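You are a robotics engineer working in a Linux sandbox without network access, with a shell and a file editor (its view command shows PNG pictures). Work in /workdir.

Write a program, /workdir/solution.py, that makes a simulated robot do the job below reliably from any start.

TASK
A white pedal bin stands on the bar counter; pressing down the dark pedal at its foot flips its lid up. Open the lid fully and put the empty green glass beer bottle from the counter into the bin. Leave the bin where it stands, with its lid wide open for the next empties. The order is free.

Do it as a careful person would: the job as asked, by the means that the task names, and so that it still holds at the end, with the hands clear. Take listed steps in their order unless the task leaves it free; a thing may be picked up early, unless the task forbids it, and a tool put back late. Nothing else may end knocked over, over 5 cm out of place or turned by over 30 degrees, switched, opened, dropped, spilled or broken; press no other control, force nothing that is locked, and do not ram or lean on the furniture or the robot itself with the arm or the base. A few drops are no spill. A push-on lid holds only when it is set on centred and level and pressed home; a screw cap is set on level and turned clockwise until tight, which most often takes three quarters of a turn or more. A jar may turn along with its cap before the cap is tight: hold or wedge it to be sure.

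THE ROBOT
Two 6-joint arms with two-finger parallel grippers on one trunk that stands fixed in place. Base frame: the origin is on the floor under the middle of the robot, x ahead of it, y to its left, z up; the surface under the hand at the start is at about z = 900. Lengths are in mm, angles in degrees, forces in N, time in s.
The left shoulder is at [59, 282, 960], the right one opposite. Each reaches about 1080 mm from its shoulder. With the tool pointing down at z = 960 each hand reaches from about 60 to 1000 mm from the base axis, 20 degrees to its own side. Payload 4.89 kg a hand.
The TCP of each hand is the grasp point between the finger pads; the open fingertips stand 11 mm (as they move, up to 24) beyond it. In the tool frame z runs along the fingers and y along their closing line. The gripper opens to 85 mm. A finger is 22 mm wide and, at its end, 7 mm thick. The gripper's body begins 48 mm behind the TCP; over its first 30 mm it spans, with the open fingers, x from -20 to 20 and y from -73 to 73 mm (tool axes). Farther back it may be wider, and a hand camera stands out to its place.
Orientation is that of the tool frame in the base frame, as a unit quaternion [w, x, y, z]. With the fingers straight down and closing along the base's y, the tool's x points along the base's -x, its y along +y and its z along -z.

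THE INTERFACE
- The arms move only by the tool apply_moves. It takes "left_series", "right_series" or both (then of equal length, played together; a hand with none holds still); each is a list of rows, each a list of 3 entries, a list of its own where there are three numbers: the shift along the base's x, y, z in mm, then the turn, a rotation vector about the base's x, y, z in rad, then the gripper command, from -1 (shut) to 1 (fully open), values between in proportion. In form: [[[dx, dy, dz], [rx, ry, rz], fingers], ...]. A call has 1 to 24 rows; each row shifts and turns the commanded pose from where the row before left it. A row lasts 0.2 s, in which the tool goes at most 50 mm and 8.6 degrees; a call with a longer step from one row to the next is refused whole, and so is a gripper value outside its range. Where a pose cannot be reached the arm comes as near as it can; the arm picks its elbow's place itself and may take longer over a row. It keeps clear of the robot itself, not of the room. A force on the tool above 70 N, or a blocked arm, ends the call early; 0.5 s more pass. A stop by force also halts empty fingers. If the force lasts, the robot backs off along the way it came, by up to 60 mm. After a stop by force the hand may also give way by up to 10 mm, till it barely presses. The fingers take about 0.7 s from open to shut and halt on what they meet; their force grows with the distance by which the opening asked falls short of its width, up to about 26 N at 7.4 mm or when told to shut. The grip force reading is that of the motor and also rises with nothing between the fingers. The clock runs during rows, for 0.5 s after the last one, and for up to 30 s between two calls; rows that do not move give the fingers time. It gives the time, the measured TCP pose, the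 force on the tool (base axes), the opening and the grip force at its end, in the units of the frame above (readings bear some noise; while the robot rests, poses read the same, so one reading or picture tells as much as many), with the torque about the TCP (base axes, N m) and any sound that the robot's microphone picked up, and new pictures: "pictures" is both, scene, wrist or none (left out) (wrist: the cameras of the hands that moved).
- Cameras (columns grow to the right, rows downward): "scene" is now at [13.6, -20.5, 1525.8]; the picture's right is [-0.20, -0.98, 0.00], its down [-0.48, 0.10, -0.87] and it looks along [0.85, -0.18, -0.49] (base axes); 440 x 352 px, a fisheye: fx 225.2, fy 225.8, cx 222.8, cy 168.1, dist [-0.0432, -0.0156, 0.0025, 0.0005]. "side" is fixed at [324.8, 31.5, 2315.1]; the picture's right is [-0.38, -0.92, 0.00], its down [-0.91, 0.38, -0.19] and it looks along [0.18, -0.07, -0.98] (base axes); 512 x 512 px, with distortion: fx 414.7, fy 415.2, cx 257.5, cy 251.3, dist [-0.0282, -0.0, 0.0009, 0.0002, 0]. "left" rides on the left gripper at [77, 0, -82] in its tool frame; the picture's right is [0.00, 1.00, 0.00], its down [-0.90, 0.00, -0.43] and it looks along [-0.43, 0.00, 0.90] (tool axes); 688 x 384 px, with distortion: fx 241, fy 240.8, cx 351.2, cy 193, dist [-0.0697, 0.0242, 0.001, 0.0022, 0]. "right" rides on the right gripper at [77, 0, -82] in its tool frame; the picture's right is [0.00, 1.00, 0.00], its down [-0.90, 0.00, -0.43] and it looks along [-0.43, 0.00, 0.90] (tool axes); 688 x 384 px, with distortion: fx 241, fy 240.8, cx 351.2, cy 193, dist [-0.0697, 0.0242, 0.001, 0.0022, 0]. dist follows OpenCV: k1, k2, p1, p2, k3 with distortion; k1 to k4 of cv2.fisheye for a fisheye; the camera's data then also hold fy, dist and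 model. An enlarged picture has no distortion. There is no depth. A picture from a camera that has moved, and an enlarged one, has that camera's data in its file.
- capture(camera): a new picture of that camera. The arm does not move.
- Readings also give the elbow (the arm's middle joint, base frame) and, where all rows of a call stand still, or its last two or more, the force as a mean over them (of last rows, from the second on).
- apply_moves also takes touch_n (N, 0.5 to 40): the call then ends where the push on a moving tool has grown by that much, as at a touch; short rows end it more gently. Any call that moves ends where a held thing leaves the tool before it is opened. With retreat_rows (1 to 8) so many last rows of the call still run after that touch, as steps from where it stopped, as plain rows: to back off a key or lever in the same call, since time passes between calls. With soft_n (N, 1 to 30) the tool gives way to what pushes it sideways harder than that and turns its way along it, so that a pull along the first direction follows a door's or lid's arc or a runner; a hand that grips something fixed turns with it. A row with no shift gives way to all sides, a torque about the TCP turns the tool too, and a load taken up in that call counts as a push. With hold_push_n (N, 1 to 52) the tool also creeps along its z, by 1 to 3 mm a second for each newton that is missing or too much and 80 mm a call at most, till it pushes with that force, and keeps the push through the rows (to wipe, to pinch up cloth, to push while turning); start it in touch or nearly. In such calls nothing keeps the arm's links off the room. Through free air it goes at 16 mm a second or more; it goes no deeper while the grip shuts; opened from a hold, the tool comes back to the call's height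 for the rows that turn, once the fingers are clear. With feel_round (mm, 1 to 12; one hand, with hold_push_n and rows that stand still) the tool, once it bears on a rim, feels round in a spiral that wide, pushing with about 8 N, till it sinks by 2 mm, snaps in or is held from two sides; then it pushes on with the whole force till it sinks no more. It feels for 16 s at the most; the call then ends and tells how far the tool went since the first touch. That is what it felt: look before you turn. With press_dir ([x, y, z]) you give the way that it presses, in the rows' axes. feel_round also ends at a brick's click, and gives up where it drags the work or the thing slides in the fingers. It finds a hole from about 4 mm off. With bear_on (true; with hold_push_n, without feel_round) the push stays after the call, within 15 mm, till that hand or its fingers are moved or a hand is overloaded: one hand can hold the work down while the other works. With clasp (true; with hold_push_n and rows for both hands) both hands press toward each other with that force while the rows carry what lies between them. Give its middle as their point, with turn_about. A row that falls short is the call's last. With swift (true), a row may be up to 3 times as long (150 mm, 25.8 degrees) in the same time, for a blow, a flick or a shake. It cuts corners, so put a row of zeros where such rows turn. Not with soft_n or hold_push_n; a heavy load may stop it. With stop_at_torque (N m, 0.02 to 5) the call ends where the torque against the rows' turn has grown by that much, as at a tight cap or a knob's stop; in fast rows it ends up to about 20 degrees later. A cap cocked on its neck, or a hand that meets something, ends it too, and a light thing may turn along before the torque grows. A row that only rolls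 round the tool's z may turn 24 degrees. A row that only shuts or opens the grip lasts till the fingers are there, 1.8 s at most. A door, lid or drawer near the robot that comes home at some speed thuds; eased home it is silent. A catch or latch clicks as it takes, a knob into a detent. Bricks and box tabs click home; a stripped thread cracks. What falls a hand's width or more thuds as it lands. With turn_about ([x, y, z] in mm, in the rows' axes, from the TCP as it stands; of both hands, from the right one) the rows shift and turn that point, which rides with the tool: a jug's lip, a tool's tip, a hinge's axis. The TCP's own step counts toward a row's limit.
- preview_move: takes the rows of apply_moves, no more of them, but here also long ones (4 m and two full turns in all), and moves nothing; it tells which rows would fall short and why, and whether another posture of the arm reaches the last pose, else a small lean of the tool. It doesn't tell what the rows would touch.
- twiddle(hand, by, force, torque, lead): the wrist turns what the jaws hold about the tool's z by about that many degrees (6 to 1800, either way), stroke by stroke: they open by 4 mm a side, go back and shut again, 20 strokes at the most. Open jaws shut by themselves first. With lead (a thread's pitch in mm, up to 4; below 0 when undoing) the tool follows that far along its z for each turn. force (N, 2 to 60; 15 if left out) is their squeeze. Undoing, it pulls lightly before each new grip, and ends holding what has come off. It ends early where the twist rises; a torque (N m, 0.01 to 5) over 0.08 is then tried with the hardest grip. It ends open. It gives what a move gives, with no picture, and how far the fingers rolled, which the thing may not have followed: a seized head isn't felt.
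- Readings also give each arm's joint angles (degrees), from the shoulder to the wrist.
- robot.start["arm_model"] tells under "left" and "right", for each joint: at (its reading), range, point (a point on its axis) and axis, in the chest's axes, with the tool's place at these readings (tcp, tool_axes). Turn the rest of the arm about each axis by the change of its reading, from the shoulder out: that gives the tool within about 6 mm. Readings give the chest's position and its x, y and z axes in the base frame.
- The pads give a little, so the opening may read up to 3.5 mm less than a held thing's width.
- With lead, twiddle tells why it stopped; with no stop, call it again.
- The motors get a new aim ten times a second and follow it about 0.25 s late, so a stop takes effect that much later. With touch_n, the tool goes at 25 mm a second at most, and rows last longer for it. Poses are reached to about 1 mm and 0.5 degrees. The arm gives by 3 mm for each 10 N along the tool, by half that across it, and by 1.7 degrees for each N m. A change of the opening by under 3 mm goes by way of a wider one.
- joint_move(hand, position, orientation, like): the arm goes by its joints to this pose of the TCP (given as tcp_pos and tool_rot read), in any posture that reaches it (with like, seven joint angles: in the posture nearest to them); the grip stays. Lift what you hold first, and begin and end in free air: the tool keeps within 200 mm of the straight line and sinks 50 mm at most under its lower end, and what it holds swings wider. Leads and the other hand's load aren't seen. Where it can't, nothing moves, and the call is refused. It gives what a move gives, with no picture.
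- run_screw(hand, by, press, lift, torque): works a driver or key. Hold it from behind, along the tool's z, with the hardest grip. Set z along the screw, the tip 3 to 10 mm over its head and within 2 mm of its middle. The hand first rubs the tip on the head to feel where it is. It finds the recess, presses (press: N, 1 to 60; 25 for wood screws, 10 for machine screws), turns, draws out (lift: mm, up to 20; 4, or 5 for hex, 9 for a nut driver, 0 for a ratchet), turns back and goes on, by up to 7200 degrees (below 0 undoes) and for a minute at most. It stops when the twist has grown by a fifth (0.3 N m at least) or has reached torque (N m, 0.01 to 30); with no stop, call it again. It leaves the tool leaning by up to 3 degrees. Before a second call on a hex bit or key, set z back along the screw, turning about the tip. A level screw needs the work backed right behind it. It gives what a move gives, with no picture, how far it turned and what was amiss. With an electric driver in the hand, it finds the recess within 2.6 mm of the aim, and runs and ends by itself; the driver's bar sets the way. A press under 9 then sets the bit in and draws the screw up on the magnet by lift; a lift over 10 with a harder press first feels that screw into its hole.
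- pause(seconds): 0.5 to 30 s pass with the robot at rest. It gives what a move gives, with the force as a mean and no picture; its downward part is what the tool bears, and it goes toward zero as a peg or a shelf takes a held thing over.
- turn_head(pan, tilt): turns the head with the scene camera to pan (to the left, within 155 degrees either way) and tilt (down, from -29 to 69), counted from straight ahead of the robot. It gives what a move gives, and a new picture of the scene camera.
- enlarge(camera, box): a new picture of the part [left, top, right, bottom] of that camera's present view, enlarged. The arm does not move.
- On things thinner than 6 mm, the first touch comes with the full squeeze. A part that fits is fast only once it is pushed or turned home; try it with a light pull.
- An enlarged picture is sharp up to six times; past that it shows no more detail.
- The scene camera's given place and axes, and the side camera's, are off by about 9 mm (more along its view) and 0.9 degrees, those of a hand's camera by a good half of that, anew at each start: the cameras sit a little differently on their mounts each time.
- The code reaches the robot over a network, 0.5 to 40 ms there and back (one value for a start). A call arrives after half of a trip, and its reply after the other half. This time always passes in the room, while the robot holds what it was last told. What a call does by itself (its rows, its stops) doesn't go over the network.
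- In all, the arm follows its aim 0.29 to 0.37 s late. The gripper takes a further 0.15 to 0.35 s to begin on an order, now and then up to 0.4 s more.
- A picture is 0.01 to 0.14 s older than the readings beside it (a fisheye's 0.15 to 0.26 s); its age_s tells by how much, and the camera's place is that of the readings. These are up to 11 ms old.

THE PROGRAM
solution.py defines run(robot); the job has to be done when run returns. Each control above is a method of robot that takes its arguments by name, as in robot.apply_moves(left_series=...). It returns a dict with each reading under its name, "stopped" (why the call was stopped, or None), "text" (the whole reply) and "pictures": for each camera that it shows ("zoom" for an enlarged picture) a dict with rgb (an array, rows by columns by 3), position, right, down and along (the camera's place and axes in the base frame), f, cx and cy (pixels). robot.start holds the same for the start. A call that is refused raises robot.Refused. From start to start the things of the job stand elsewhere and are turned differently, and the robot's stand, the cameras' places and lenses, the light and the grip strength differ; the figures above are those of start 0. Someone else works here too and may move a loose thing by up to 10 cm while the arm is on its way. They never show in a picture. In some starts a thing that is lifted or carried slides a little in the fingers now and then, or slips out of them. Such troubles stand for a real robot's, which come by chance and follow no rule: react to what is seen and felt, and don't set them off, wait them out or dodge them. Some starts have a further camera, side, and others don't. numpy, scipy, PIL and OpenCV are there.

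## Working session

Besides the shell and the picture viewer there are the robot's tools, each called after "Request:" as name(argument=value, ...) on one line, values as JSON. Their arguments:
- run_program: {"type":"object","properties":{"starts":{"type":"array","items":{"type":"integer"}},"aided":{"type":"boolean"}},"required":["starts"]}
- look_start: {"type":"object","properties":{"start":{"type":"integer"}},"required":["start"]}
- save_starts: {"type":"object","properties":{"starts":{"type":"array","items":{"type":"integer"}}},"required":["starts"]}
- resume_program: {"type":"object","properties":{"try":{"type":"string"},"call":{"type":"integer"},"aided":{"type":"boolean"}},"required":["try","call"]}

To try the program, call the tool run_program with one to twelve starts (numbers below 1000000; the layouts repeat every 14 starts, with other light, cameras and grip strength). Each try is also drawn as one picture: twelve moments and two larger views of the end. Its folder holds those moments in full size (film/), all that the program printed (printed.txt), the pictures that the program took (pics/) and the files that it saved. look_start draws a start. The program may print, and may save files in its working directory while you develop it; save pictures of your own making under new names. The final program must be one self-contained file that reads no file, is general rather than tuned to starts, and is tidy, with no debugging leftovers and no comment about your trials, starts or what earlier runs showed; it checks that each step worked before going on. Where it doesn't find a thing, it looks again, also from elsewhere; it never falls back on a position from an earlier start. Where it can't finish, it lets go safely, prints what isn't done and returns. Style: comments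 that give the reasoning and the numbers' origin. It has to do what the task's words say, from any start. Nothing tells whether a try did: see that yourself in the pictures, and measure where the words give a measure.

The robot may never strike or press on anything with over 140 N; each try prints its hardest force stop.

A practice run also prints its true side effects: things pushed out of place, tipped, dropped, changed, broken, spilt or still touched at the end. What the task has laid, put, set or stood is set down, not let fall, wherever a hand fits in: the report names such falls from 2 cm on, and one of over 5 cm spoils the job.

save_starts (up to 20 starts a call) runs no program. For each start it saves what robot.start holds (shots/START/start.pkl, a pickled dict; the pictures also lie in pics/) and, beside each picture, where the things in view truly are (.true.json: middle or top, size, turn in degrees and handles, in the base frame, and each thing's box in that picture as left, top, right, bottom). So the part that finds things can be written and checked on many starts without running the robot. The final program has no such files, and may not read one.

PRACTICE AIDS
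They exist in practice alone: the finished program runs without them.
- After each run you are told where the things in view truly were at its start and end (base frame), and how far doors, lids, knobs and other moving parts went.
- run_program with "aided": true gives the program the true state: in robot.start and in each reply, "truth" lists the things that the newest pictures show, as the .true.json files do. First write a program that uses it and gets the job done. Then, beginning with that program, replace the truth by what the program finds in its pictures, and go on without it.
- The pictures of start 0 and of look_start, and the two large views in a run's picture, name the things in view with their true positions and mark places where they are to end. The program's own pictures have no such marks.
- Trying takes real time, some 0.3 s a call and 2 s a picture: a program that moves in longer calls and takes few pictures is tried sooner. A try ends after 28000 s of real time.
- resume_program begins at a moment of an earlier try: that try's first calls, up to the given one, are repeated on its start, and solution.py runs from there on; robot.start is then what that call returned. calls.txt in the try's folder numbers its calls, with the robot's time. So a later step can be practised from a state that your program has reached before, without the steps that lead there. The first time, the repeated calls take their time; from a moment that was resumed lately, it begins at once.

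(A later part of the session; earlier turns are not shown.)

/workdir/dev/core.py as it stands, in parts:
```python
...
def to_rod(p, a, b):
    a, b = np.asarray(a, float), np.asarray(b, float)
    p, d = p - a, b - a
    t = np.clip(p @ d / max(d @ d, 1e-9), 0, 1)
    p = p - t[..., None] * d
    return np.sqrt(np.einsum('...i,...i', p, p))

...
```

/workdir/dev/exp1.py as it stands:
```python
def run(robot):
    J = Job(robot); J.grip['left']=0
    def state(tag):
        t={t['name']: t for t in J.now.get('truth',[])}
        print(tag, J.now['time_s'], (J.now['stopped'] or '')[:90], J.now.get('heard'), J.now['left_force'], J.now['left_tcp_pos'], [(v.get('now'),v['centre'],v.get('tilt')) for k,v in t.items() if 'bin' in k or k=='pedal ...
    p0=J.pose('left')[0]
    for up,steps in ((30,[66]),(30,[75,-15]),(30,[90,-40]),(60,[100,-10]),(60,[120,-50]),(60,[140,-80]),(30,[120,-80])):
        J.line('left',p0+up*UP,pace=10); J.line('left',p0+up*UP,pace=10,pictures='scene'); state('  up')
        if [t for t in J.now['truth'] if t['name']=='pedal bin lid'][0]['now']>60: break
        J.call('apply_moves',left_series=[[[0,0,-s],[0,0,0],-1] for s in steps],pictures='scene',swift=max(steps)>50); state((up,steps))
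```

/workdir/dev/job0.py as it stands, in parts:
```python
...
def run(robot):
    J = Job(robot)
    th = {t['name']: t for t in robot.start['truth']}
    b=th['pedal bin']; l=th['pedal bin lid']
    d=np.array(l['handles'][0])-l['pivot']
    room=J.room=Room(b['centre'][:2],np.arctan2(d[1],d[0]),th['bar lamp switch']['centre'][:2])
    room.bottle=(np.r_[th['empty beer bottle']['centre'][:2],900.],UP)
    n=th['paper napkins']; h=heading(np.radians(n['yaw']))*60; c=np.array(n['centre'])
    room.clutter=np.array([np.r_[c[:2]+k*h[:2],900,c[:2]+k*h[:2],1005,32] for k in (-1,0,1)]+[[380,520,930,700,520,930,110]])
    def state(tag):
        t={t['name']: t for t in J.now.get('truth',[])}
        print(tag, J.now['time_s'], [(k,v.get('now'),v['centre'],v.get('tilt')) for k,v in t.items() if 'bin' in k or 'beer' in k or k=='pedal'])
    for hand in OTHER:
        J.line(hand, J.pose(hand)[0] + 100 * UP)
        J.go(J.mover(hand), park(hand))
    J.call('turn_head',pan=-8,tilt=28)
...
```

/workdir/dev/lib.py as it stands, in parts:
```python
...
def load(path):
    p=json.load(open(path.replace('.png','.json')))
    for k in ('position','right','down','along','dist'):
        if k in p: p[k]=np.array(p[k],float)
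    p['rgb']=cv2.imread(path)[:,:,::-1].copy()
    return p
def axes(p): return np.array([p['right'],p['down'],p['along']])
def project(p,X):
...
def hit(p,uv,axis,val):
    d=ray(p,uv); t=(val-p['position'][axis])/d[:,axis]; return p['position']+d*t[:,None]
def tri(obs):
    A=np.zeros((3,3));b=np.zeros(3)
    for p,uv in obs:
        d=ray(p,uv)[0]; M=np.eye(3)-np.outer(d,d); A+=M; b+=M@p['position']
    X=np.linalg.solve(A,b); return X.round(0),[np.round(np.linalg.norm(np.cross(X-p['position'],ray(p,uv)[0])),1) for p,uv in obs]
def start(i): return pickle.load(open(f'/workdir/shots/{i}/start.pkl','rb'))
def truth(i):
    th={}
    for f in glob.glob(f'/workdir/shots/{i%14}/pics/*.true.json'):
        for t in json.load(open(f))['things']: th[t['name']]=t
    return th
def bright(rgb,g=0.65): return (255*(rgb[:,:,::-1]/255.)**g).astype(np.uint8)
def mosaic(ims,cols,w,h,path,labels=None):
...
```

```bash
cd /workdir; cut -c1-260 runs/007_start7/printed.txt | grep -v route| head -24; ls runs/007_start7/pics/*.png | xargs -n1 basename | tr '\n' ' '
```

```text
look 95.81648940136091
look 67.87583517763727
look 73.4326412132975
look 48.0468012514209
push 25.322291856821565 -15 90 0 190 -60
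standoff 68.7  None [-0.1, -0.5, 0.6] [651.8, -33.9, 1409.3] [(68.2, [750.0, -100.0, 1371.0], None), (None, [420.0, -336.0, 1014.0], 0), (None, [659.0, -100.0, 1072.0], 0)]
66 71.0  None [-0.3, -0.1, -0.2] [678.7, -33.8, 1420.8] [(68.2, [750.0, -100.0, 1371.0], None), (None, [420.0, -336.0, 1014.0], 0), (None, [659.0, -100.0, 1072.0], 0)]
70 72.7  None [0.4, -0.3, 0.2] [689.5, -34.2, 1425.2] [(70.0, [754.0, -100.0, 1372.0], None), (None, [420.0, -336.0, 1014.0], 0), (None, [659.0, -100.0, 1072.0], 0)]
74 74.3  None [-0.6, 0.1, -0.1] [703.1, -33.7, 1430.4] [(74.1, [763.0, -100.0, 1374.0], None), (None, [420.0, -336.0, 1014.0], 0), (None, [659.0, -100.0, 1072.0], 0)]
80 76.1  None [0.0, -0.1, 0.9] [722.5, -33.5, 1434.9] [(79.8, [776.0, -100.0, 1376.0], None), (None, [420.0, -336.0, 1014.0], 0), (None, [659.0, -100.0, 1072.0], 0)]
86 78.0  None [0.0, -0.4, -0.5] [740.8, -33.4, 1437.8] [(85.1, [787.0, -100.0, 1376.0], None), (None, [420.0, -336.0, 1014.0], 0), (None, [659.0, -100.0, 1072.0], 0)]
90 79.6  None [0.6, -0.5, 0.5] [754.6, -34.2, 1438.4] [(89.1, [796.0, -100.0, 1375.0], None), (None, [420.0, -336.0, 1014.0], 0), (None, [659.0, -100.0, 1072.0], 0)]
94 81.2  None [-0.4, -0.3, -0.2] [768.1, -33.7, 1439.5] [(94.0, [807.0, -100.0, 1374.0], None), (None, [420.0, -336.0, 1014.0], 0), (None, [659.0, -100.0, 1072.0], 0)]
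  stop right stopped in row 4 (right hand): the force on the tool changed by as much as was asked; the commanded pose now lies on the row's line, as far along as the tool got 10 [-2.0, -0.3, -0.9]
98 82.5 stopped in row 4 (right hand): the force on the tool changed None [-2.0, -0.3, -0.9] [771.0, -34.0, 1439.4] [(94.0, [807.0, -100.0, 1374.0], None), (None, [420.0, -336.0, 1014.0], 0), (None, [659.0, -100.0, 1072.0], 0)]
back 85.2  None [0.1, -0.1, -0.1] [698.6, -34.9, 1431.2] [(94.0, [807.0, -100.0, 1374.0], None), (None, [420.0, -336.0, 1014.0], 0), (None, [659.0, -100.0, 1072.0], 0)]
released 88.2  None [0.4, 0.4, 0.4] [698.8, -34.7, 1431.1] [(94.0, [807.0, -100.0, 1374.0], None), (None, [420.0, -336.0, 1014.0], 0), (None, [659.0, -100.0, 1072.0], 0)]
look 113.18719896174844
look 83.92895330266686
width 27.2 40.6 [-0.1, -1.1, -0.1]
lifted 115.3  None [0.0, 0.2, -2.2] [420.4, -335.5, 1150.0] [(94.0, [807.0, -100.0, 1374.0], None), (None, [420.0, -336.0, 1059.0], 0), (None, [659.0, -100.0, 1072.0], 0)]
{'right_force': [0.1, 0.8, -2.6], 'right_mean force': [-0.04, 0.22, -2.13], 'right_ft_torque': [-0.02, -0.02, -0.01], 'right_grip_width': 27.2, 'right_finger_force': 40.9}
place 18.000000000000227 60.0 20 40
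in 127.6  None [-0.4, -0.1, -1.9] [678.6, -60.2, 1225.2] [(94.0, [807.0, -100.0, 1374.0], None), (None, [675.0, -66.0, 1135.0], 5), (None, [659.0, -100.0, 1072.0], 0)]
028_scene.png 029_right.png 030_zoom.png 031_right.png 033_zoom.png 034_right.png 036_zoom.png 037_right.png 039_zoom.png 041_right.png 041_scene.png 042_right.png 042_scene.png 043_scene.png 044_scene.png 045_scene.png 046_scene.png 047_scene.png 048_scene.png 049_scene.png 050_scene.png 051_right.png 051_scene.png 052_scene.png 055_right.png 056_zoom.png 057_right.png 059_zoom.png 061_right.png 063_right.png 065_right.png 065_scene.png 067_right.png 067_scene.png 068_right.png 068_scene.png 069_right.png 069_scene.png 070_right.png 070_scene.png 072_right.png 072_scene.png 073_right.png 073_scene.png 
```

```bash
cd /workdir/dev; cat > v.py <<'E'
from lib import *
R='/workdir/runs/007_start7/pics/'
names=['030_zoom','033_zoom','036_zoom','039_zoom','055_right','057_right','061_right','063_right','067_right']
mosaic([bright(load(R+n+'.png')['rgb']) for n in names],3,688,384,'m.png',names)
E
python3 v.py
```

```text
(no output)
```

View /workdir/dev/m.png

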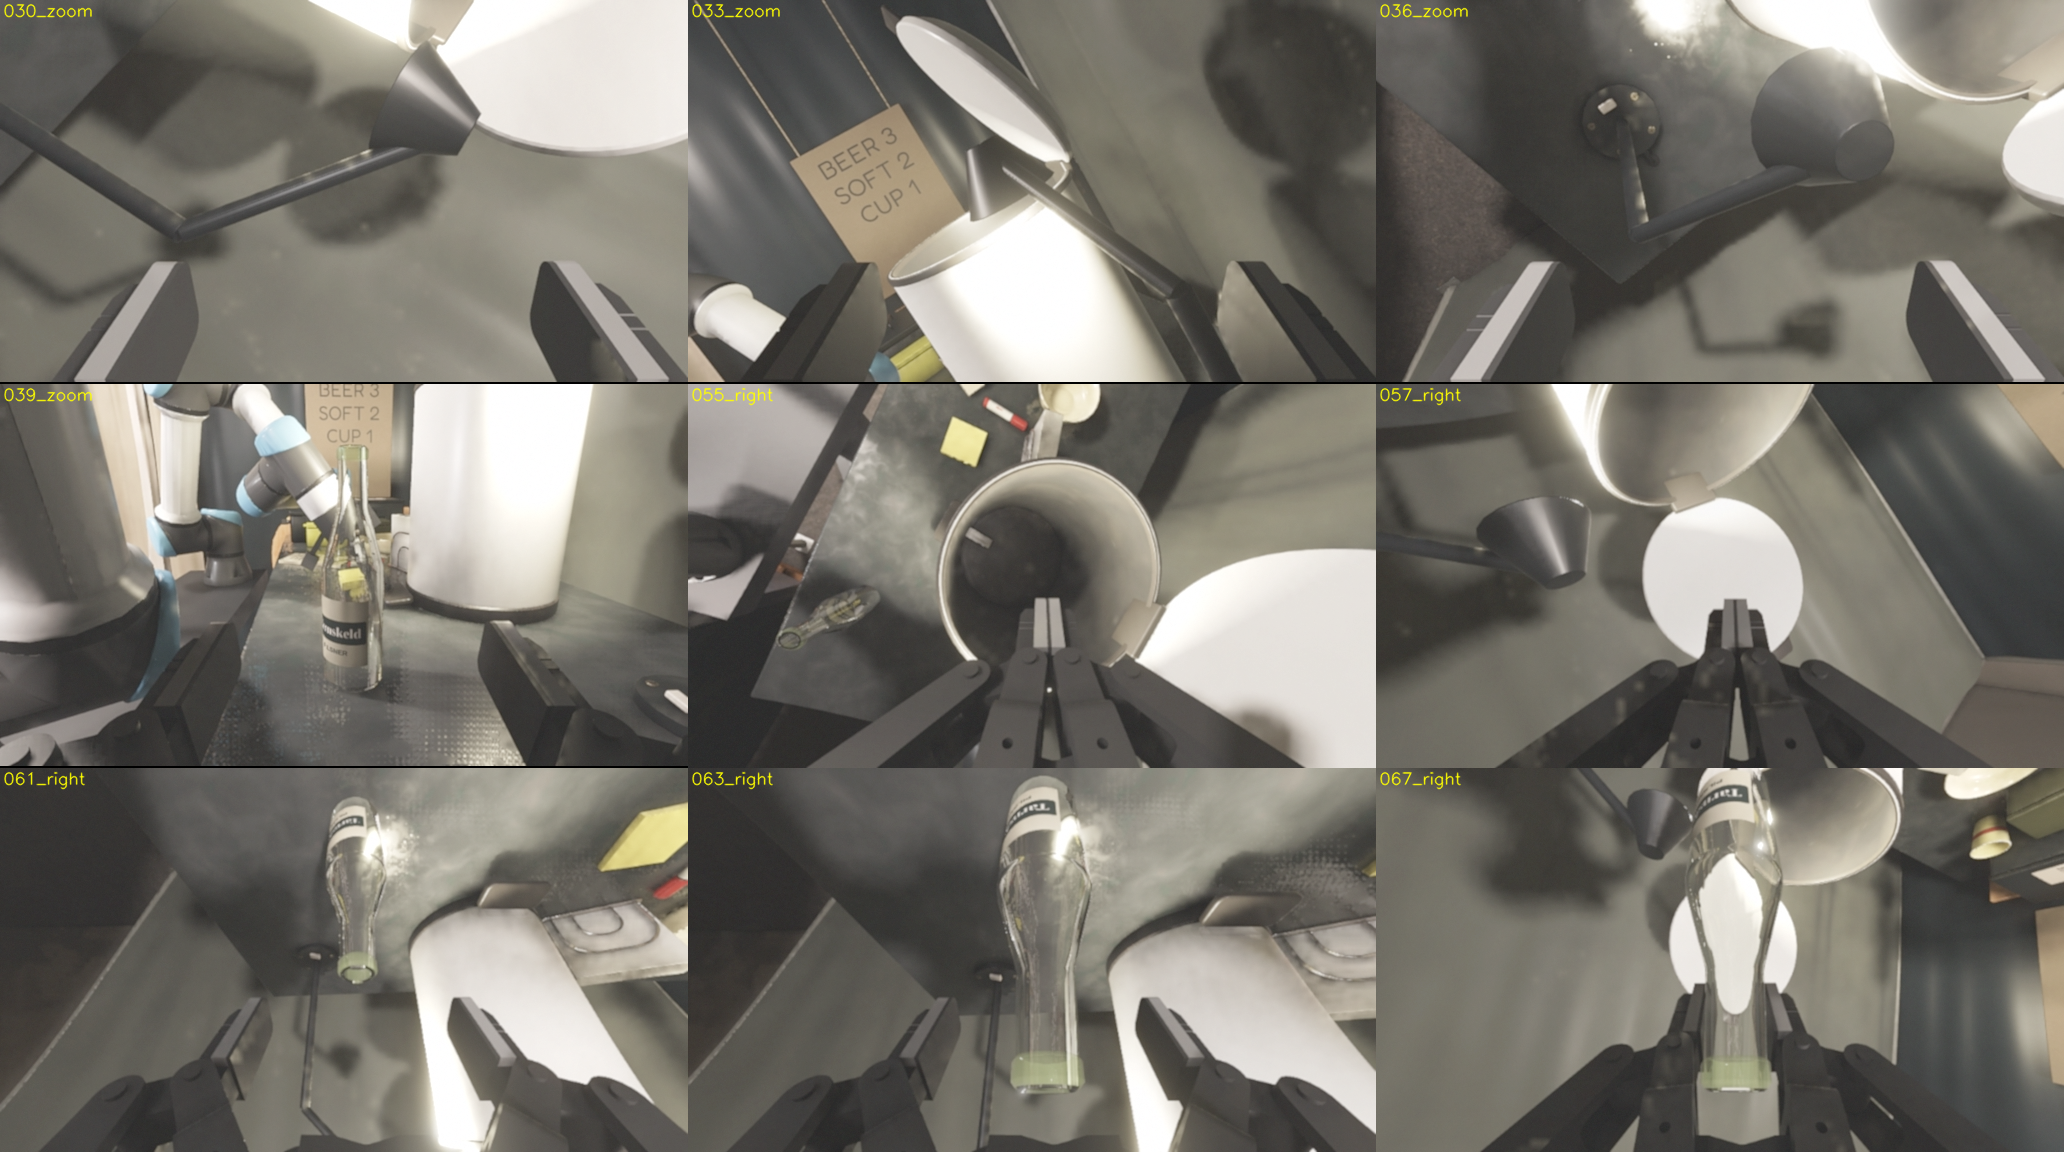

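```bash
cd /workdir/dev; cat > v.py <<'E'
from lib import *
R='/workdir/runs/007_start7/pics/'
a,b,c,d,e,f=[load(R+n+'.png') for n in ['030_zoom','033_zoom','036_zoom','039_zoom','055_right','057_right']]
print('elbow',tri([(a,(179,231)),(b,(1180-688,292)),(c,(1638-1376,234))]))
print('shade top',tri([(a,(469,135)),(b,(985-688,146)),(c,(1866-1376,150)),(f,(1567-1376,578-384))]))
print('shade bottom',tri([(a,(401,94)),(b,(1009-688,199)),(c,(1815-1376,113)),(f,(1534-1376,515-384))]))
print('arm at shade',tri([(a,(412,152)),(b,(1008-688,168)),(c,(1803-1376,172))]))
print('switch',hit(c,[1607-1376,106],2,921),'pole foot',hit(c,[1624-1376,124],2,912))
print('shade r',np.linalg.norm(np.diff(hit(a,[[432,40],[370,148]],0,700),axis=0)),np.linalg.norm(np.diff(hit(a,[[480,117],[457,154]],0,700),axis=0)))
print('rim',hit(e,np.array([[937,575],[1160,555],[1050,458],[945,575],[1155,555]])-[688,384],2,1245).round())
print('lever',hit(e,np.array([[964,530],[992,544],[968,527],[990,549]])-[688,384],2,938).round())
print('hinge',hit(e,np.array([[1132,601],[1166,607],[1135,657],[1112,640]])-[688,384],2,1250).round())
# bottle profile
im=cv2.resize(bright(d['rgb'][40:330,270:430]),None,fx=3,fy=3,interpolation=cv2.INTER_CUBIC)
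prof=[(0,27),(5,30),(112,30),(128,28),(145,22),(165,15),(180,13.5),(215,13),(216,14),(228,14)]
n=np.cross([0,0,1],d['along']);n/=np.linalg.norm(n)
for z,r in prof:
    for s in (-1,1):
        u=(project(d,np.array([420,-336,900+z])+s*r*n)-[270,40]+.5)*3; cv2.circle(im,tuple(u.astype(int)),2,(0,0,255),-1)
im2=cv2.resize(bright(e['rgb'][60:300,230:490],0.45),None,fx=870/240,fy=870/240,interpolation=cv2.INTER_CUBIC)
cv2.imwrite('m.png',np.hstack([im,im2]))
E
python3 v.py
```

```text
elbow (array([ 726., -413., 1194.]), [np.float64(1.2), np.float64(5.2), np.float64(5.5)])
shade top (array([ 688., -270., 1322.]), [np.float64(5.5), np.float64(7.3), np.float64(4.2), np.float64(5.1)])
shade bottom (array([ 681., -271., 1271.]), [np.float64(5.5), np.float64(9.9), np.float64(2.7), np.float64(10.3)])
arm at shade (array([ 694., -295., 1299.]), [np.float64(1.9), np.float64(4.5), np.float64(4.5)])
switch [[ 686.89650638 -409.40514024  921.        ]] pole foot [[ 720.28015419 -407.45407837  912.        ]]
shade r 108.29909518739773 35.987086062575884
rim [[ 548. -144. 1245.]
 [ 752.   -4. 1245.]
 [ 584.    7. 1245.]
 [ 554. -140. 1245.]
 [ 746.   -8. 1245.]]
lever [[535. -91. 938.]
 [601. -87. 938.]
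 [540. -82. 938.]
 [603. -99. 938.]]
hinge [[ 745.  -69. 1250.]
 [ 794.  -53. 1250.]
 [ 790. -125. 1250.]
 [ 748. -120. 1250.]]
```

View /workdir/dev/m.png

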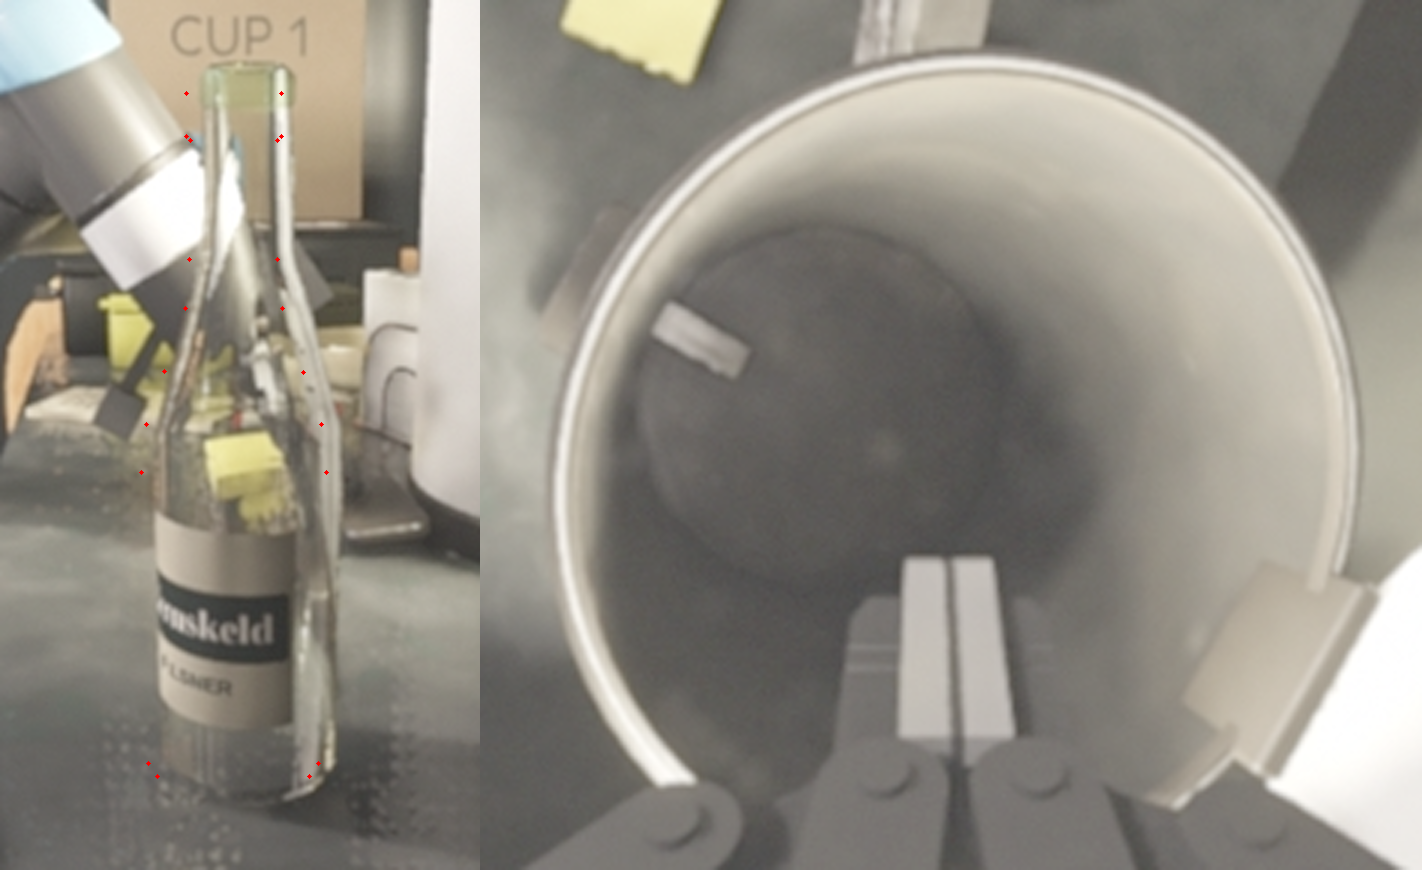

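```bash
cd /workdir/dev; mkdir -p parts; cat > parts/10_const.py <<'E'
import cv2
import numpy as np
from scipy.ndimage import map_coordinates
from scipy.optimize import minimize
from scipy.spatial.transform import Rotation, Slerp

UP = np.array([0.0, 0.0, 1.0])
HANDS = ('left', 'right')
OTHER = {'left': 'right', 'right': 'left'}

COUNTER = 900.0
BIN_R, BIN_TOP, BIN_FLOOR = 125.0, 1245.0, 924.0
HINGE_Z, LID_R = 1249.0, 128.0
LID_BY_PEDAL, LID_OPEN = 68.0, 94.0
PEDAL_AT, PEDAL_TOP, PEDAL_TRAVEL = 157.0, 944.0, 30.0
BOTTLE_H, NECK_GRIP = 228.0, 208.0
FINGERTIP = 24.0


class Stuck(Exception):
    """A step could not be done, or did not have its effect."""


def unit(v):
    return v / np.maximum(np.linalg.norm(v, axis=-1, keepdims=True), 1e-9)


def dot(a, b):
    return (a * b).sum(-1)


def heading(degrees):
    """The level unit vector(s) at this azimuth."""
    a = np.radians(degrees)
    return np.stack([np.cos(a), np.sin(a), 0 * a], -1)


def azimuth_of(v):
    return np.degrees(np.arctan2(v[..., 1], v[..., 0]))


def grid(*axes):
    """All combinations of the given values, as flat arrays."""
    return [a.ravel() for a in np.meshgrid(*axes, indexing='ij')]


def tool_axes(azimuth, tilt, roll=0.0):
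    """Axes (as columns) of a tool tilted from straight down toward an azimuth.

    At roll 0 the fingers close level and the camera is on the underside."""
    azimuth, tilt, roll = np.broadcast_arrays(azimuth, tilt, roll)
    level, tilt, roll = heading(azimuth), np.radians(tilt)[..., None], np.radians(roll)[..., None]
    z = np.sin(tilt) * level - np.cos(tilt) * UP
    x = -np.cos(tilt) * level - np.sin(tilt) * UP
    x = np.cos(roll) * x + np.sin(roll) * np.cross(z, x)
    return np.stack([x, np.cross(z, x), z], -1)


E
cat > parts/20_arm.py <<'E'
# ---------------------------------------------------------------- the arms

# Link lengths as in robot.start["arm_model"], whose third joint is a blank and
# is left out here. The right arm is the mirror image of the left one.
BASE = np.array([60.0, 420.0, 960.0])
UPPER, FORE, SIDE, WRIST, TOOL = 425.0, 392.0, 138.0, 100.0, 242.0
MIRROR = {'left': np.array([1.0, 1.0, 1.0]), 'right': np.array([1.0, -1.0, 1.0])}
# Inside the joints' ranges, and away from the stretched elbow and the straight
# wrist, where the arm could not follow rows of tool poses.
Q_LOW = np.radians([-100, -70, 16, -55, 22, -170])
Q_HIGH = np.radians([110, 100, 152, 250, 158, 170])
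# Roughly how many mm the hand moves per radian of each joint: the planner's metric.
LEVER = np.array([700.0, 700.0, 500.0, 350.0, 300.0, 110.0])


def links(hand, q):
    """TCP, tool axes, elbow, wrist, and the two wrist directions for joint angles q."""
    q1, q2, q3, q4, q5, q6 = np.moveaxis(np.asarray(q, float), -1, 0)[..., None]
    out = heading(-np.degrees(q1[..., 0]))
    inward = np.cross(out, UP)
    elbow = BASE + UPPER * (np.sin(q2) * out + np.cos(q2) * UP)
    wrist = elbow + FORE * (np.sin(q2 + q3) * out + np.cos(q2 + q3) * UP)
    pitch = q2 + q3 - q4
    link = np.cos(pitch) * out - np.sin(pitch) * UP
    z = np.cos(q5) * inward - np.sin(q5) * (np.sin(pitch) * out + np.cos(pitch) * UP)
    x = np.sin(q6) * np.cross(z, link) - np.cos(q6) * link
    tcp = wrist + SIDE * inward + WRIST * link + TOOL * z
    tcp, x, z, elbow, wrist, inward, link = (v * MIRROR[hand] for v in (tcp, x, z, elbow, wrist, inward, link))
    return tcp, np.stack([x, np.cross(z, x), z], -1), elbow, wrist, inward, link


def joints_for(hand, pos, rot):
    """Joint angles for tool poses, in the posture that the arm starts in; NaN out of reach."""
    x, z = rot[..., 0] * MIRROR[hand], rot[..., 2] * MIRROR[hand]
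    w = pos * MIRROR[hand] - TOOL * z - BASE
    with np.errstate(invalid='ignore', divide='ignore'):
        q1 = np.arctan2(-w[..., 1], w[..., 0]) - np.arcsin(SIDE / np.hypot(w[..., 0], w[..., 1]))
        out = heading(-np.degrees(q1))
        q5 = np.arccos(np.clip(dot(z, np.cross(out, UP)), -1, 1))
        pitch = np.arctan2(-dot(z, out), -z[..., 2])
        link = np.cos(pitch)[..., None] * out - np.sin(pitch)[..., None] * UP
        r, h = dot(w - WRIST * link, out), (w - WRIST * link)[..., 2]
        q3 = np.arccos((r * r + h * h - UPPER ** 2 - FORE ** 2) / (2 * UPPER * FORE))
        q2 = np.arctan2(r, h) - np.arctan2(FORE * np.sin(q3), UPPER + FORE * np.cos(q3))
        q4 = (q2 + q3 - pitch + np.pi / 2) % (2 * np.pi) - np.pi / 2
        q6 = np.arctan2(dot(x, np.cross(z, link)), -dot(x, link))
    return np.stack([q1, q2, q3, q4, q5, q6], -1)


def in_range(q):
    return ((q >= Q_LOW) & (q <= Q_HIGH)).all(-1)


# For clearance an arm is a string of balls: first those of its links, then the
# hand's (fingers foremost), then those of a held bottle.
LINK_RADII = [56, 56, 64, 64, 64, 52, 46, 46, 45, 44, 44] + [43] * 6
TUBES = [0, 1, 6, 7, 8, 9, 10]
FINGERS, HELD = slice(17, 21), slice(35, None)
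BOTTLE_BALLS = np.array([(14, 33), (48, 32), (82, 32), (116, 32), (150, 24), (183, 17), (214, 17)], float)


def hand_balls(opening):
    """Rows of x, y, z and radius in the tool frame."""
    half = opening / 2
    fingers = [(half + 2, 10, 12), (half + 5, -10, 13), (half + 14, -32, 16), (33 + half / 2, -58, 20)]
    camera_and_box = [(80, 0, -102, 25), (55, 0, -114, 18), (-45, 0, -102, 27)]
    body = [(0, 0, -70, 26)] + [(0, 0, z, 42) for z in range(-110, -261, -30)]
    return np.array([(0, s * y, z, r) for y, z, r in fingers for s in (-1, 1)] + camera_and_box + body, float)


def arm_balls(hand, q, tool):
    """Centres and radii of the arm's balls, with those of `tool` riding on its end."""
    tcp, rot, elbow, wrist, inward, link = links(hand, q)
    shoulder = BASE * MIRROR[hand]
    centres = [shoulder + t * (elbow - shoulder) + SIDE * inward for t in (0.4, 0.7)]
    centres += [elbow + s * inward for s in (20, 85, 150)]
    centres += [elbow + t * (wrist - elbow) + 7 * inward for t in (0.2, 0.36, 0.5, 0.63, 0.76, 0.88)]
    centres += [wrist + s * inward for s in (-10, 35, 85)]
    centres += [wrist + SIDE * inward + s * link for s in (-18, 20, 60)]
    riding = tcp[..., None, :] + tool[:, :3] @ np.swapaxes(rot, -1, -2)
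    return np.concatenate([np.stack(centres, -2), riding], -2), np.r_[LINK_RADII, tool[:, 3]]


E
cat > parts/30_room.py <<'E'
# ---------------------------------------------------------------- the room

def to_rod(p, a, b):
    """Distance of points from the segment a-b."""
    p, d = p - a, np.subtract(b, a, dtype=float)
    p = p - np.clip(p @ d / max(d @ d, 1e-9), 0, 1)[..., None] * d
    return np.sqrt(np.einsum('...i,...i', p, p))


def to_block(*excess):
    """Signed distance from a block, given how far points stand out along each of its axes."""
    return np.sqrt(sum(np.maximum(e, 0) ** 2 for e in excess)) + np.minimum(np.maximum.reduce(excess), 0)


def to_balls(p, centres, radii):
    squared = dot(p, p)[..., None] - 2 * p @ centres.T + dot(centres, centres)
    return (np.sqrt(np.maximum(squared, 0)) - radii).min(-1)


@dataclass
class Room:
    """What has been seen of the room so far."""
    bin: np.ndarray = None       # foot of the bin's axis
    facing: float = 0.0          # azimuth of the pedal
    lid: tuple = (0.0,)          # the lid's angle, or several that it may have
    pedal_top: float = PEDAL_TOP
    lamp: np.ndarray = None      # foot of the lamp's pole
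    lamp_facing: float = 0.0     # azimuth of its shade
    bottle: tuple = None         # middle of its base, and its axis
    clutter: np.ndarray = None   # distances from all else that stands on the counter

    def on_bin(self, ahead, aside, z):
        """Points given along the pedal's direction, to its left and by their height."""
        parts = zip((ahead, aside, z - COUNTER), (heading(self.facing), heading(self.facing + 90), UP))
        return self.bin + sum(np.multiply.outer(amount, axis) for amount, axis in parts)

    def on_lid(self, angle, along, aside, above):
        """Points of the lid at an angle: from its hinge, sideways, and above its underside."""
        c, s = np.cos(np.radians(angle)), np.sin(np.radians(angle))
        return self.on_bin(along * c - above * s - BIN_R, aside, HINGE_Z + along * s + above * c)

    def distances(self, p):
        """Signed distances of points from each thing, by name."""
        x, z = p[..., 0], p[..., 2]
        # The counter begins just before the robot's own plate; the mast and the head are the robot's.
        found = {'counter': to_block(z - COUNTER, 180 - x),
                 'head': np.minimum(to_rod(p, (-60, 0, 800), (-60, 0, 1500)) - 45,
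                                    to_rod(p, (-40, 0, 1550), (-40, 0, 1550)) - 160)}
        if self.bin is None:
            # Before the first look, anything may stand on the counter up to the lid's top.
            return dict(found, unseen=to_block(z - 1290, 300 - x))
        u, v = (p - self.bin) @ heading(self.facing), (p - self.bin) @ heading(self.facing + 90)
        # Behind the bin, only a hand's width more than its lid and pedal need is taken as free.
        found['wall'] = self.bin[0] + 270 - x
        found['bin'] = np.minimum(to_block(np.abs(np.hypot(u, v) - 121.5) - 4.5, z - BIN_TOP),
                                  to_block(np.abs(u + 113) - 24, np.abs(v) - 32, np.abs(z - 1234) - 20))
        found['pedal'] = to_block(np.abs(u - 150) - 26, np.abs(v) - 46, z - self.pedal_top)
        lid = []
        for angle in np.radians(self.lid):
            a = (u + BIN_R) * np.cos(angle) + (z - HINGE_Z) * np.sin(angle)
            b = (z - HINGE_Z) * np.cos(angle) - (u + BIN_R) * np.sin(angle)
            radial = np.hypot(a - BIN_R, v)
            lid += [to_block(radial - LID_R, np.abs(b - 6) - 8), to_block(radial - 75, np.abs(b - 16) - 3) - 14,
                    to_block(np.abs(a - 259) - 13, np.abs(v) - 40, np.abs(b - 2) - 5)]
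        found['lid'] = np.minimum.reduce(lid)
        if self.lamp is not None:
            bend, shade = self.lamp + 295 * UP, self.lamp + LAMP_REACH * heading(self.lamp_facing)
            radial = np.hypot(x - shade[0], p[..., 1] - shade[1])
            cone = to_block((radial - 46 + 0.5 * (z - 1270)) * 0.9, np.abs(z - 1297) - 28)
            found['lamp'] = np.minimum.reduce([to_rod(p, self.lamp, bend) - 12, to_rod(p, bend, shade + 410 * UP) - 12,
                                               to_rod(p, self.lamp - 40 * UP, self.lamp - 40 * UP) - 75, cone])
        if self.bottle is not None:
            base, axis = self.bottle
            found['bottle'] = np.minimum(to_rod(p, base + 16 * axis, base + 125 * axis) - 32,
                                         to_rod(p, base + 125 * axis, base + 216 * axis) - 17)
        if self.clutter is not None:
            found['clutter'] = self.clutter(p)
        return found


@dataclass
class Arm:
    """One arm in the room, for planning: how far it keeps from everything."""
    hand: str
    room: Room
    other: tuple                 # the balls of the other arm
    opening: float
    held: tuple = None           # base and axis of the bottle, in the tool frame

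    def gaps(self, q, touching=None):
        """Clearance of each ball; fingers and bottle are let near the things named in `touching`."""
        tool = hand_balls(self.opening)
        if self.held is not None:
            base, axis = self.held
            tool = np.vstack([tool, np.c_[base + BOTTLE_BALLS[:, :1] * axis, BOTTLE_BALLS[:, 1]]])
        p, radii = arm_balls(self.hand, q, tool)
        found = self.room.distances(p)
        for name in set(touching or ()) & set(found):
            found[name][..., FINGERS] = found[name][..., HELD] = np.inf
        gaps = np.minimum(np.minimum.reduce(list(found.values())), to_balls(p, *self.other) - 15)
        own = np.linalg.norm(p[..., FINGERS.start:, None, :] - p[..., None, TUBES, :], axis=-1).min(-1) - 36
        gaps[..., FINGERS.start:] = np.minimum(gaps[..., FINGERS.start:], own)
        return gaps - radii

    def strain(self, q):
        """How far a held bottle hangs off the vertical; 1 is the most allowed.

        The pads hold it well against rocking between them, but it soon swivels about their closing line."""
        if self.held is None:
            return np.zeros(np.shape(q)[:-1])
        up, axis = links(self.hand, q)[1][..., 2, :], self.held[1]
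        swivel = np.arctan2(up @ np.cross([0, 1, 0], axis), up @ axis)
        return np.hypot(np.degrees(swivel) / 25, np.degrees(np.arcsin(up[..., 1])) / 45)

    def clearance(self, q, touching=None):
        """The least gap at each posture; far below zero where that is not allowed."""
        allowed = in_range(q)
        allowed[allowed] = self.strain(q[allowed]) <= 1
        least = np.full(allowed.shape, -99.0)
        if allowed.any():
            least[allowed] = self.gaps(q[allowed], touching).min(-1)
        return least

    def clearance_along(self, places, rot, touching=None):
        """The least gap of each candidate orientation over several TCP places."""
        return np.min([self.clearance(joints_for(self.hand, p + 0 * rot[..., 2], rot), touching) for p in places], 0)


E
cat > parts/40_plan.py <<'E'
# ---------------------------------------------------------------- finding a way

def between(a, b):
    """Postures from a (left out) to b, about 15 mm apart."""
    steps = int(np.linalg.norm((b - a) * LEVER) / 15) + 1
    return a + np.linspace(0, 1, steps + 1)[1:, None] * (b - a)


def resample(path, spacing):
    s = np.r_[0, np.cumsum(np.linalg.norm(np.diff(path, axis=0) * LEVER, axis=1) + 1e-9)]
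    at = np.linspace(0, s[-1], max(int(s[-1] / spacing), 5))
    return np.stack([np.interp(at, s, joint) for joint in path.T], -1)


def search(arm, a, b, margin, rng):
    """Some way from a to b that keeps the margin (two random trees grown together), or None."""
    if arm.clearance(between(a, b)).min() >= margin:
        return np.array([a, b])
    trees = [([a], [-1]), ([b], [-1])]

    def grow(tree, goal, most):
        nodes, parents = tree
        k = np.argmin((((np.array(nodes) - goal) * LEVER) ** 2).sum(1))
        line = between(nodes[k], goal)
        free = arm.clearance(line[:most]) >= margin
        count = len(free) if free.all() else np.argmin(free)
        for i in range((count - 1) % 4, count, 4):
            nodes.append(line[i])
            parents.append(k)
            k = len(nodes) - 1
        return count > 0, count == len(line)

    def branch(tree):
        k, way = len(tree[0]) - 1, []
        while k >= 0:
            way.append(tree[0][k])
            k = tree[1][k]
        return way

    for i in range(1500):
        near, far = trees[i % 2], trees[1 - i % 2]
        # Free room is mostly overhead, so new goals are drawn from high nodes and a little above them.
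        picks = np.array([near[0][k] for k in rng.integers(len(near[0]), size=rng.choice([1, 4]))])
        pos, rot = links(arm.hand, picks)[:2]
        k, scale = np.argmax(pos[:, 2]), rng.choice([0.3, 1.0, 2.0])
        turn = Rotation.from_rotvec(scale * rng.normal(0, 0.2, 3)).as_matrix()
        goal = joints_for(arm.hand, pos[k] + scale * (rng.normal(0, 60, 3) + 40 * UP), turn @ rot[k])
        if not in_range(goal):
            goal = np.clip(picks[k] + scale * rng.normal(0, 70, 6) / LEVER, Q_LOW, Q_HIGH)
        if grow(near, goal, 16)[0] and grow(far, near[0][-1], 60)[1]:
            return np.array(branch(trees[0])[::-1] + branch(trees[1]))
    return None


def shorten(arm, path, margin):
    """The path without the detours that straight joint moves can cut."""
    kept, i = [path[0]], 0
    while i < len(path) - 1:
        j = len(path) - 1
        while j > i + 1 and arm.clearance(between(path[i], path[j])).min() < margin:
            j -= max(1, (j - i) // 4)
        kept.append(path[j])
        i = j
    return np.array(kept)


def relax(arm, path):
    """The path as a rubber band, pushed off whatever is nearer than 50 mm."""
    band = resample(path, 30) * LEVER
    probes = np.vstack([np.zeros(6), 0.5 * np.eye(6)])

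    def energy(x):
        band[1:-1] = x.reshape(-1, 6)
        q = (band[1:-1, None] + probes) / LEVER
        push = (np.maximum(50 - arm.gaps(q), 0) ** 3).sum(-1) / 40 + 400 * arm.strain(q) ** 4
        stretch = np.diff(band, axis=0)
        slope = (push[:, 1:] - push[:, :1]) / 0.5 - 2 * np.diff(stretch, axis=0)
        return push[:, 0].sum() + (stretch ** 2).sum(), slope.ravel()

    bounds = np.tile(np.c_[Q_LOW * LEVER + 1, Q_HIGH * LEVER - 1], (len(band) - 2, 1))
    best = minimize(energy, band[1:-1].flatten(), jac=True, method='L-BFGS-B', bounds=bounds, options={'maxiter': 70})
    band[1:-1] = best.x.reshape(-1, 6)
    return band / LEVER


def route(arm, a, b, rng):
    """A smooth way between two postures that is as clear as can be found, or None."""
    a = np.clip(a, Q_LOW, Q_HIGH)
    ends = arm.clearance(np.array([a, b])).min()
    if ends < -20:
        return None
    for margin in sorted({min(m, ends - 3) for m in (24, 12)}, reverse=True):
        path = search(arm, a, b, margin, rng)
        if path is not None:
            path = shorten(arm, path, margin)
            smooth = relax(arm, path)
            return smooth if arm.clearance(resample(smooth, 10)).min() >= margin - 3 else path
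    return None


def ranked(score, clearance, least, count):
    """Indices of the best candidates that keep the least clearance."""
    order = np.argsort(-score)
    return order[clearance[order] >= least][:count]


def pedal_poses(arm):
    """Ways to press the pedal with shut fingers, best first, as (score, fingertip place, axes)."""
    azimuth, tilt, roll, aside = grid(np.arange(0, 360, 15), [20, 30, 40, 50, 58], np.arange(0, 360, 30), [-25, 0, 25])
    rot, tip = tool_axes(azimuth, tilt, roll), arm.room.on_bin(PEDAL_AT, aside, PEDAL_TOP)
    tcp = tip - FINGERTIP * rot[..., 2]
    pressed = replace(arm.room, lid=(0, 35, LID_BY_PEDAL), pedal_top=PEDAL_TOP - PEDAL_TRAVEL)
    gap = np.minimum(arm.clearance_along([tcp + 8 * UP, tcp + HOVER * UP], rot, ['pedal']),
                     replace(arm, room=pressed).clearance_along([tcp - 22 * UP], rot, ['pedal', 'counter']))
    score = np.minimum(gap, 30) - 0.15 * tilt - 0.1 * np.abs(aside)
    return [(score[k], tcp[k], rot[k]) for k in ranked(score, gap, 5, 200)]


def lid_poses(arm):
    """Ways to ease the lid over with a fingertip on its underside, as (score, spot on the lid, axes)."""
    azimuth, tilt, roll, spot = grid(np.arange(-120, 121, 20), [30, 50, 70, 90], np.arange(0, 360, 45), range(len(LID_SPOTS)))
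    rot, (along, aside) = tool_axes(azimuth, tilt, roll), LID_SPOTS[spot].T
    gap = np.full(len(rot), np.inf)
    for angle, above in ((LID_OPEN + 3, -8), (LID_BY_PEDAL, -8), (81, -8), (LID_BY_PEDAL, -50)):
        live = gap > 0
        tcp = arm.room.on_lid(angle, along[live], aside[live], above) - FINGERTIP * rot[live, :, 2]
        turned = replace(arm, room=replace(arm.room, lid=(angle,)))
        gap[live] = np.minimum(gap[live], turned.clearance_along([tcp], rot[live], ['lid'] if above > -20 else []))
    # Far from the hinge the push is lightest and tells the lid's angle best.
    score = np.minimum(gap, 30) + 0.04 * along - 0.04 * np.abs(aside)
    return [(score[k], LID_SPOTS[spot[k]], rot[k]) for k in ranked(score, gap, 8, 40)]


def held_at(slant):
    """Base and axis of the bottle in the frame of a tool that grips its neck at this slant."""
    axis = tool_axes(0, slant)[2]
    return -NECK_GRIP * axis, axis


def pick_poses(arm, slant):
    """Ways to take the standing bottle by the neck at a slant, as (score, TCP, axes)."""
    rot, tcp = tool_axes(np.arange(0, 360, 10), slant), arm.room.bottle[0] + NECK_GRIP * UP
    holding = replace(arm, room=replace(arm.room, bottle=None), opening=30, held=held_at(slant))
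    gap = np.minimum.reduce([arm.clearance_along([tcp - STAND_OFF * rot[..., 2]], rot),
                             replace(arm, room=holding.room).clearance_along([tcp, tcp - 40 * rot[..., 2]], rot),
                             holding.clearance_along([tcp + LIFT * UP], rot, ['counter', 'pedal', 'clutter'])])
    score = np.minimum(gap, 60)
    return [(score[k], tcp, rot[k]) for k in ranked(score, gap, 8, 40)]


def place_poses(arm):
    """Ways to stand the held bottle on the bin's floor and lift the hand off it, as (score, TCP, axes)."""
    base, axis = arm.held
    azimuth, ahead, aside = grid(np.arange(0, 360, 10), np.arange(-60, 61, 12), np.arange(-60, 61, 12))
    # The pedal's lever lies on the floor, 25 mm wide, from the wall to 55 mm before the middle.
    keep = (np.hypot(ahead, aside) <= 62) & (to_block(55 - ahead, np.abs(aside) - 13) > 42)
    rot = tool_axes(azimuth[keep], np.degrees(np.arctan2(-axis[0], -axis[2])))
    tcp = arm.room.on_bin(ahead[keep], aside[keep], BIN_FLOOR) - rot @ base
    opened = replace(arm, opening=RELEASE)
    gap = opened.clearance_along([tcp + h * UP for h in (0, LIFT / 2, LIFT)], rot, ['counter'])
    score = np.minimum(gap, 32) + 0.05 * gap
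    return [(score[k], tcp[k], rot[k]) for k in ranked(score, gap, 6, 60)]


E
python3 - <<'E'
p='parts/10_const.py'; s=open(p).read()
s=s.replace("import cv2\n","from dataclasses import dataclass, replace\n\nimport cv2\n").replace("FINGERTIP = 24.0\n","""FINGERTIP = 24.0
LAMP_REACH = 153.0
HOVER, STAND_OFF, LIFT, RELEASE = 50.0, 85.0, 50.0, 48.0
LID_SPOTS = np.array([(a, v) for a in (80, 125, 170, 215) for v in (-90, -45, 0, 45, 90) if np.hypot(a - BIN_R, v) < 103])
""")
open(p,'w').write(s)
E
cat parts/[1-4]0_*.py > core.py
cat > t_plan.py <<'E'
from core import *
from lib import truth
import time, sys
def true_room(th):
    b=th['pedal bin']; l=th['pedal bin lid']
    room=Room(np.r_[b['centre'][:2],900.],b['yaw']-90.)
    room.lamp=np.r_[th['bar lamp switch']['centre'][:2],900.]+[33,0,0]; room.lamp_facing=103.
    room.bottle=(np.r_[th['empty beer bottle']['centre'][:2],900.],UP)
    n=th['paper napkins']; h=heading(n['yaw']); c=np.array(n['centre'])
    room.clutter=lambda p: np.minimum(to_block(np.abs((p-c)@h)-78,np.abs((p-c)@np.cross(UP,h))-30,p[...,2]-1030),to_block(c[1]+110-p[...,1],p[...,2]-1000,300-p[...,0]))
    return room
def park(hand): return joints_for(hand,np.array([330,400,1380.])*MIRROR[hand],tool_axes(0,0))
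def desc(rot): return f"az{azimuth_of(rot[:,2]):.0f} t{np.degrees(np.arccos(-rot[2,2])):.0f}"
if __name__=='__main__':
  rng=np.random.default_rng(0)
  for i in map(int,sys.argv[1:]):
    room=true_room(truth(i)); print('layout',i,room.bin[:2],round(room.facing))
    for hand in HANDS:
        t=time.time()
        oth=arm_balls(OTHER[hand],park(OTHER[hand]),hand_balls(85))
        pp=pedal_poses(Arm(hand,room,oth,0)); s=f'  {hand}: '
        if pp:
            sc,tcp,rot=pp[0]; s+=f'pedal {sc:.0f} {desc(rot)} '
            lp=lid_poses(Arm(OTHER[hand],room,arm_balls(hand,joints_for(hand,tcp-22*UP,rot),hand_balls(0)),0))
            if lp: s+=f'lid {lp[0][0]:.0f} {lp[0][1]} {desc(lp[0][2])}'
        s+=f' ({time.time()-t:.1f}s)|'
        op=replace(room,lid=(94,))
        for al in (-45,-30,-15,0,15,30,45):
            pk=pick_poses(Arm(hand,op,oth,85),al); car=Arm(hand,replace(op,bottle=None),oth,30,held_at(al)); pl=place_poses(car)
            s+=f' {al}:{pk[0][0] if pk else -1:.0f}/{pl[0][0] if pl else -1:.0f}'
        print(s,flush=True)
E
(python3 t_plan.py 0 1 2 3 4 5 6 > o1.txt & python3 t_plan.py 7 8 9 10 11 12 13 > o2.txt; wait); cat o1.txt o2.txt
```

```text
layout 0 [728. -83.] 6
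  left: pedal 10 az-90 t50  (0.3s)| -45:54/-1 -30:52/16 -15:52/-1 0:51/-1 15:52/-1 30:52/-1 45:54/-1
  right: pedal -2 az90 t58 lid 14 [170  90] az-80 t70 (0.3s)| -45:54/-1 -30:52/22 -15:52/10 0:51/-1 15:52/-1 30:52/20 45:54/-1
layout 1 [ 802. -164.] -268
  left: pedal 21 az-105 t40 lid 26 [215  45] az-40 t70 (0.3s)| -45:54/-1 -30:52/-1 -15:52/-1 0:51/-1 15:52/-1 30:52/-1 45:54/-1
  right:  (0.2s)| -45:54/-1 -30:52/-1 -15:52/-1 0:51/-1 15:52/-1 30:52/-1 45:54/-1
layout 2 [ 751. -100.] -180
  left: pedal 22 az0 t50 lid 39 [215   0] az0 t70 (0.4s)| -45:54/-1 -30:52/34 -15:-1/11 0:-1/-1 15:-1/-1 30:52/25 45:54/-1
  right: pedal 22 az0 t50 lid 37 [215 -45] az-20 t90 (0.4s)| -45:54/-1 -30:52/23 -15:52/16 0:51/8 15:52/8 30:52/15 45:54/-1
layout 3 [583. -82.] -187
  left: pedal 21 az0 t40 lid 39 [215   0] az-20 t90 (0.5s)| -45:54/-1 -30:52/34 -15:52/32 0:49/30 15:52/28 30:52/26 45:54/-1
  right: pedal 21 az0 t40 lid 39 [215   0] az0 t90 (0.5s)| -45:54/-1 -30:52/34 -15:52/32 0:49/30 15:52/28 30:52/26 45:54/-1
layout 4 [ 745. -100.] -180
  left: pedal 19 az-45 t30 lid 39 [215   0] az-20 t90 (0.4s)| -45:53/-1 -30:46/34 -15:25/13 0:28/-1 15:45/-1 30:52/25 45:53/-1
  right: pedal 20 az-30 t40 lid 37 [215 -45] az-20 t90 (0.4s)| -45:53/-1 -30:46/25 -15:28/18 0:28/10 15:45/11 30:52/17 45:53/-1
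layout 5 [701. -82.] 3
  left: pedal -1 az-105 t58  (0.3s)| -45:54/-1 -30:52/20 -15:52/-1 0:49/-1 15:52/-1 30:52/13 45:54/-1
  right: pedal -4 az105 t58 lid 14 [170  90] az-80 t70 (0.3s)| -45:54/-1 -30:52/15 -15:52/21 0:51/-1 15:52/12 30:52/19 45:54/-1
layout 6 [713. -50.] -180
  left: pedal 20 az-30 t30 lid 39 [215   0] az0 t70 (0.4s)| -45:54/-1 -30:52/34 -15:52/32 0:51/18 15:52/28 30:52/26 45:54/-1
  right: pedal 17 az-60 t50 lid 39 [215   0] az0 t90 (0.5s)| -45:54/-1 -30:52/28 -15:52/19 0:51/12 15:52/12 30:52/17 45:54/-1
layout 7 [ 659. -100.] -180
  left: pedal 22 az0 t50 lid 39 [215   0] az20 t90 (0.7s)| -45:54/-1 -30:52/34 -15:49/32 0:-1/25 15:49/28 30:52/26 45:54/-1
  right: pedal 22 az0 t50 lid 39 [215   0] az-20 t90 (0.6s)| -45:54/-1 -30:52/34 -15:52/32 0:51/30 15:52/28 30:52/26 45:54/-1
layout 8 [772. -85.] -186
  left: pedal 19 az-60 t40 lid 38 [215   0] az0 t70 (0.4s)| -45:54/-1 -30:52/34 -15:39/-1 0:36/-1 15:51/-1 30:52/22 45:54/-1
  right: pedal 15 az-75 t58 lid 35 [170   0] az-40 t90 (0.5s)| -45:54/-1 -30:52/-1 -15:39/-1 0:36/13 15:51/10 30:52/-1 45:54/-1
layout 9 [ 698. -100.] -180
  left: pedal 15 az-75 t40 lid 39 [215   0] az-20 t90 (0.4s)| -45:54/-1 -30:52/34 -15:52/32 0:51/-1 15:52/21 30:52/26 45:54/-1
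  right: pedal 16 az60 t50 lid 39 [215   0] az-20 t90 (0.6s)| -45:54/-1 -30:52/34 -15:52/28 0:51/20 15:52/21 30:52/26 45:54/-1
layout 10 [ 752. -100.] -180
  left: pedal 22 az0 t50 lid 39 [215   0] az0 t70 (0.4s)| -45:54/-1 -30:52/31 -15:43/11 0:-1/-1 15:52/-1 30:52/25 45:54/-1
  right: pedal 22 az0 t50 lid 37 [215 -45] az-20 t90 (0.4s)| -45:54/-1 -30:52/31 -15:50/28 0:39/18 15:52/18 30:52/23 45:54/-1
layout 11 [ 545. -106.] -256
  left: pedal 22 az-75 t40 lid 26 [215  45] az-20 t90 (0.5s)| -45:-1/-1 -30:-1/34 -15:-1/32 0:-1/30 15:-1/28 30:-1/27 45:-1/-1
  right: pedal 19 az-45 t58 lid 39 [215   0] az-60 t90 (0.5s)| -45:50/-1 -30:31/17 -15:23/-1 0:-1/-1 15:29/-1 30:49/6 45:54/-1
layout 12 [737. -50.] -180
  left: pedal 18 az-60 t40 lid 39 [215   0] az0 t70 (0.4s)| -45:54/-1 -30:52/34 -15:52/32 0:51/-1 15:52/21 30:52/25 45:54/-1
  right: pedal 18 az60 t40 lid 39 [215   0] az-20 t90 (0.4s)| -45:54/-1 -30:52/26 -15:52/20 0:51/18 15:52/16 30:52/15 45:54/-1
layout 13 [757. -50.] -180
  left: pedal 22 az0 t50 lid 37 [215 -45] az0 t90 (0.4s)| -45:54/-1 -30:52/34 -15:-1/32 0:-1/-1 15:-1/8 30:52/25 45:54/-1
  right: pedal 22 az0 t50 lid 39 [215   0] az-20 t90 (0.4s)| -45:54/-1 -30:52/22 -15:52/14 0:51/13 15:52/-1 30:52/10 45:54/-1
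```

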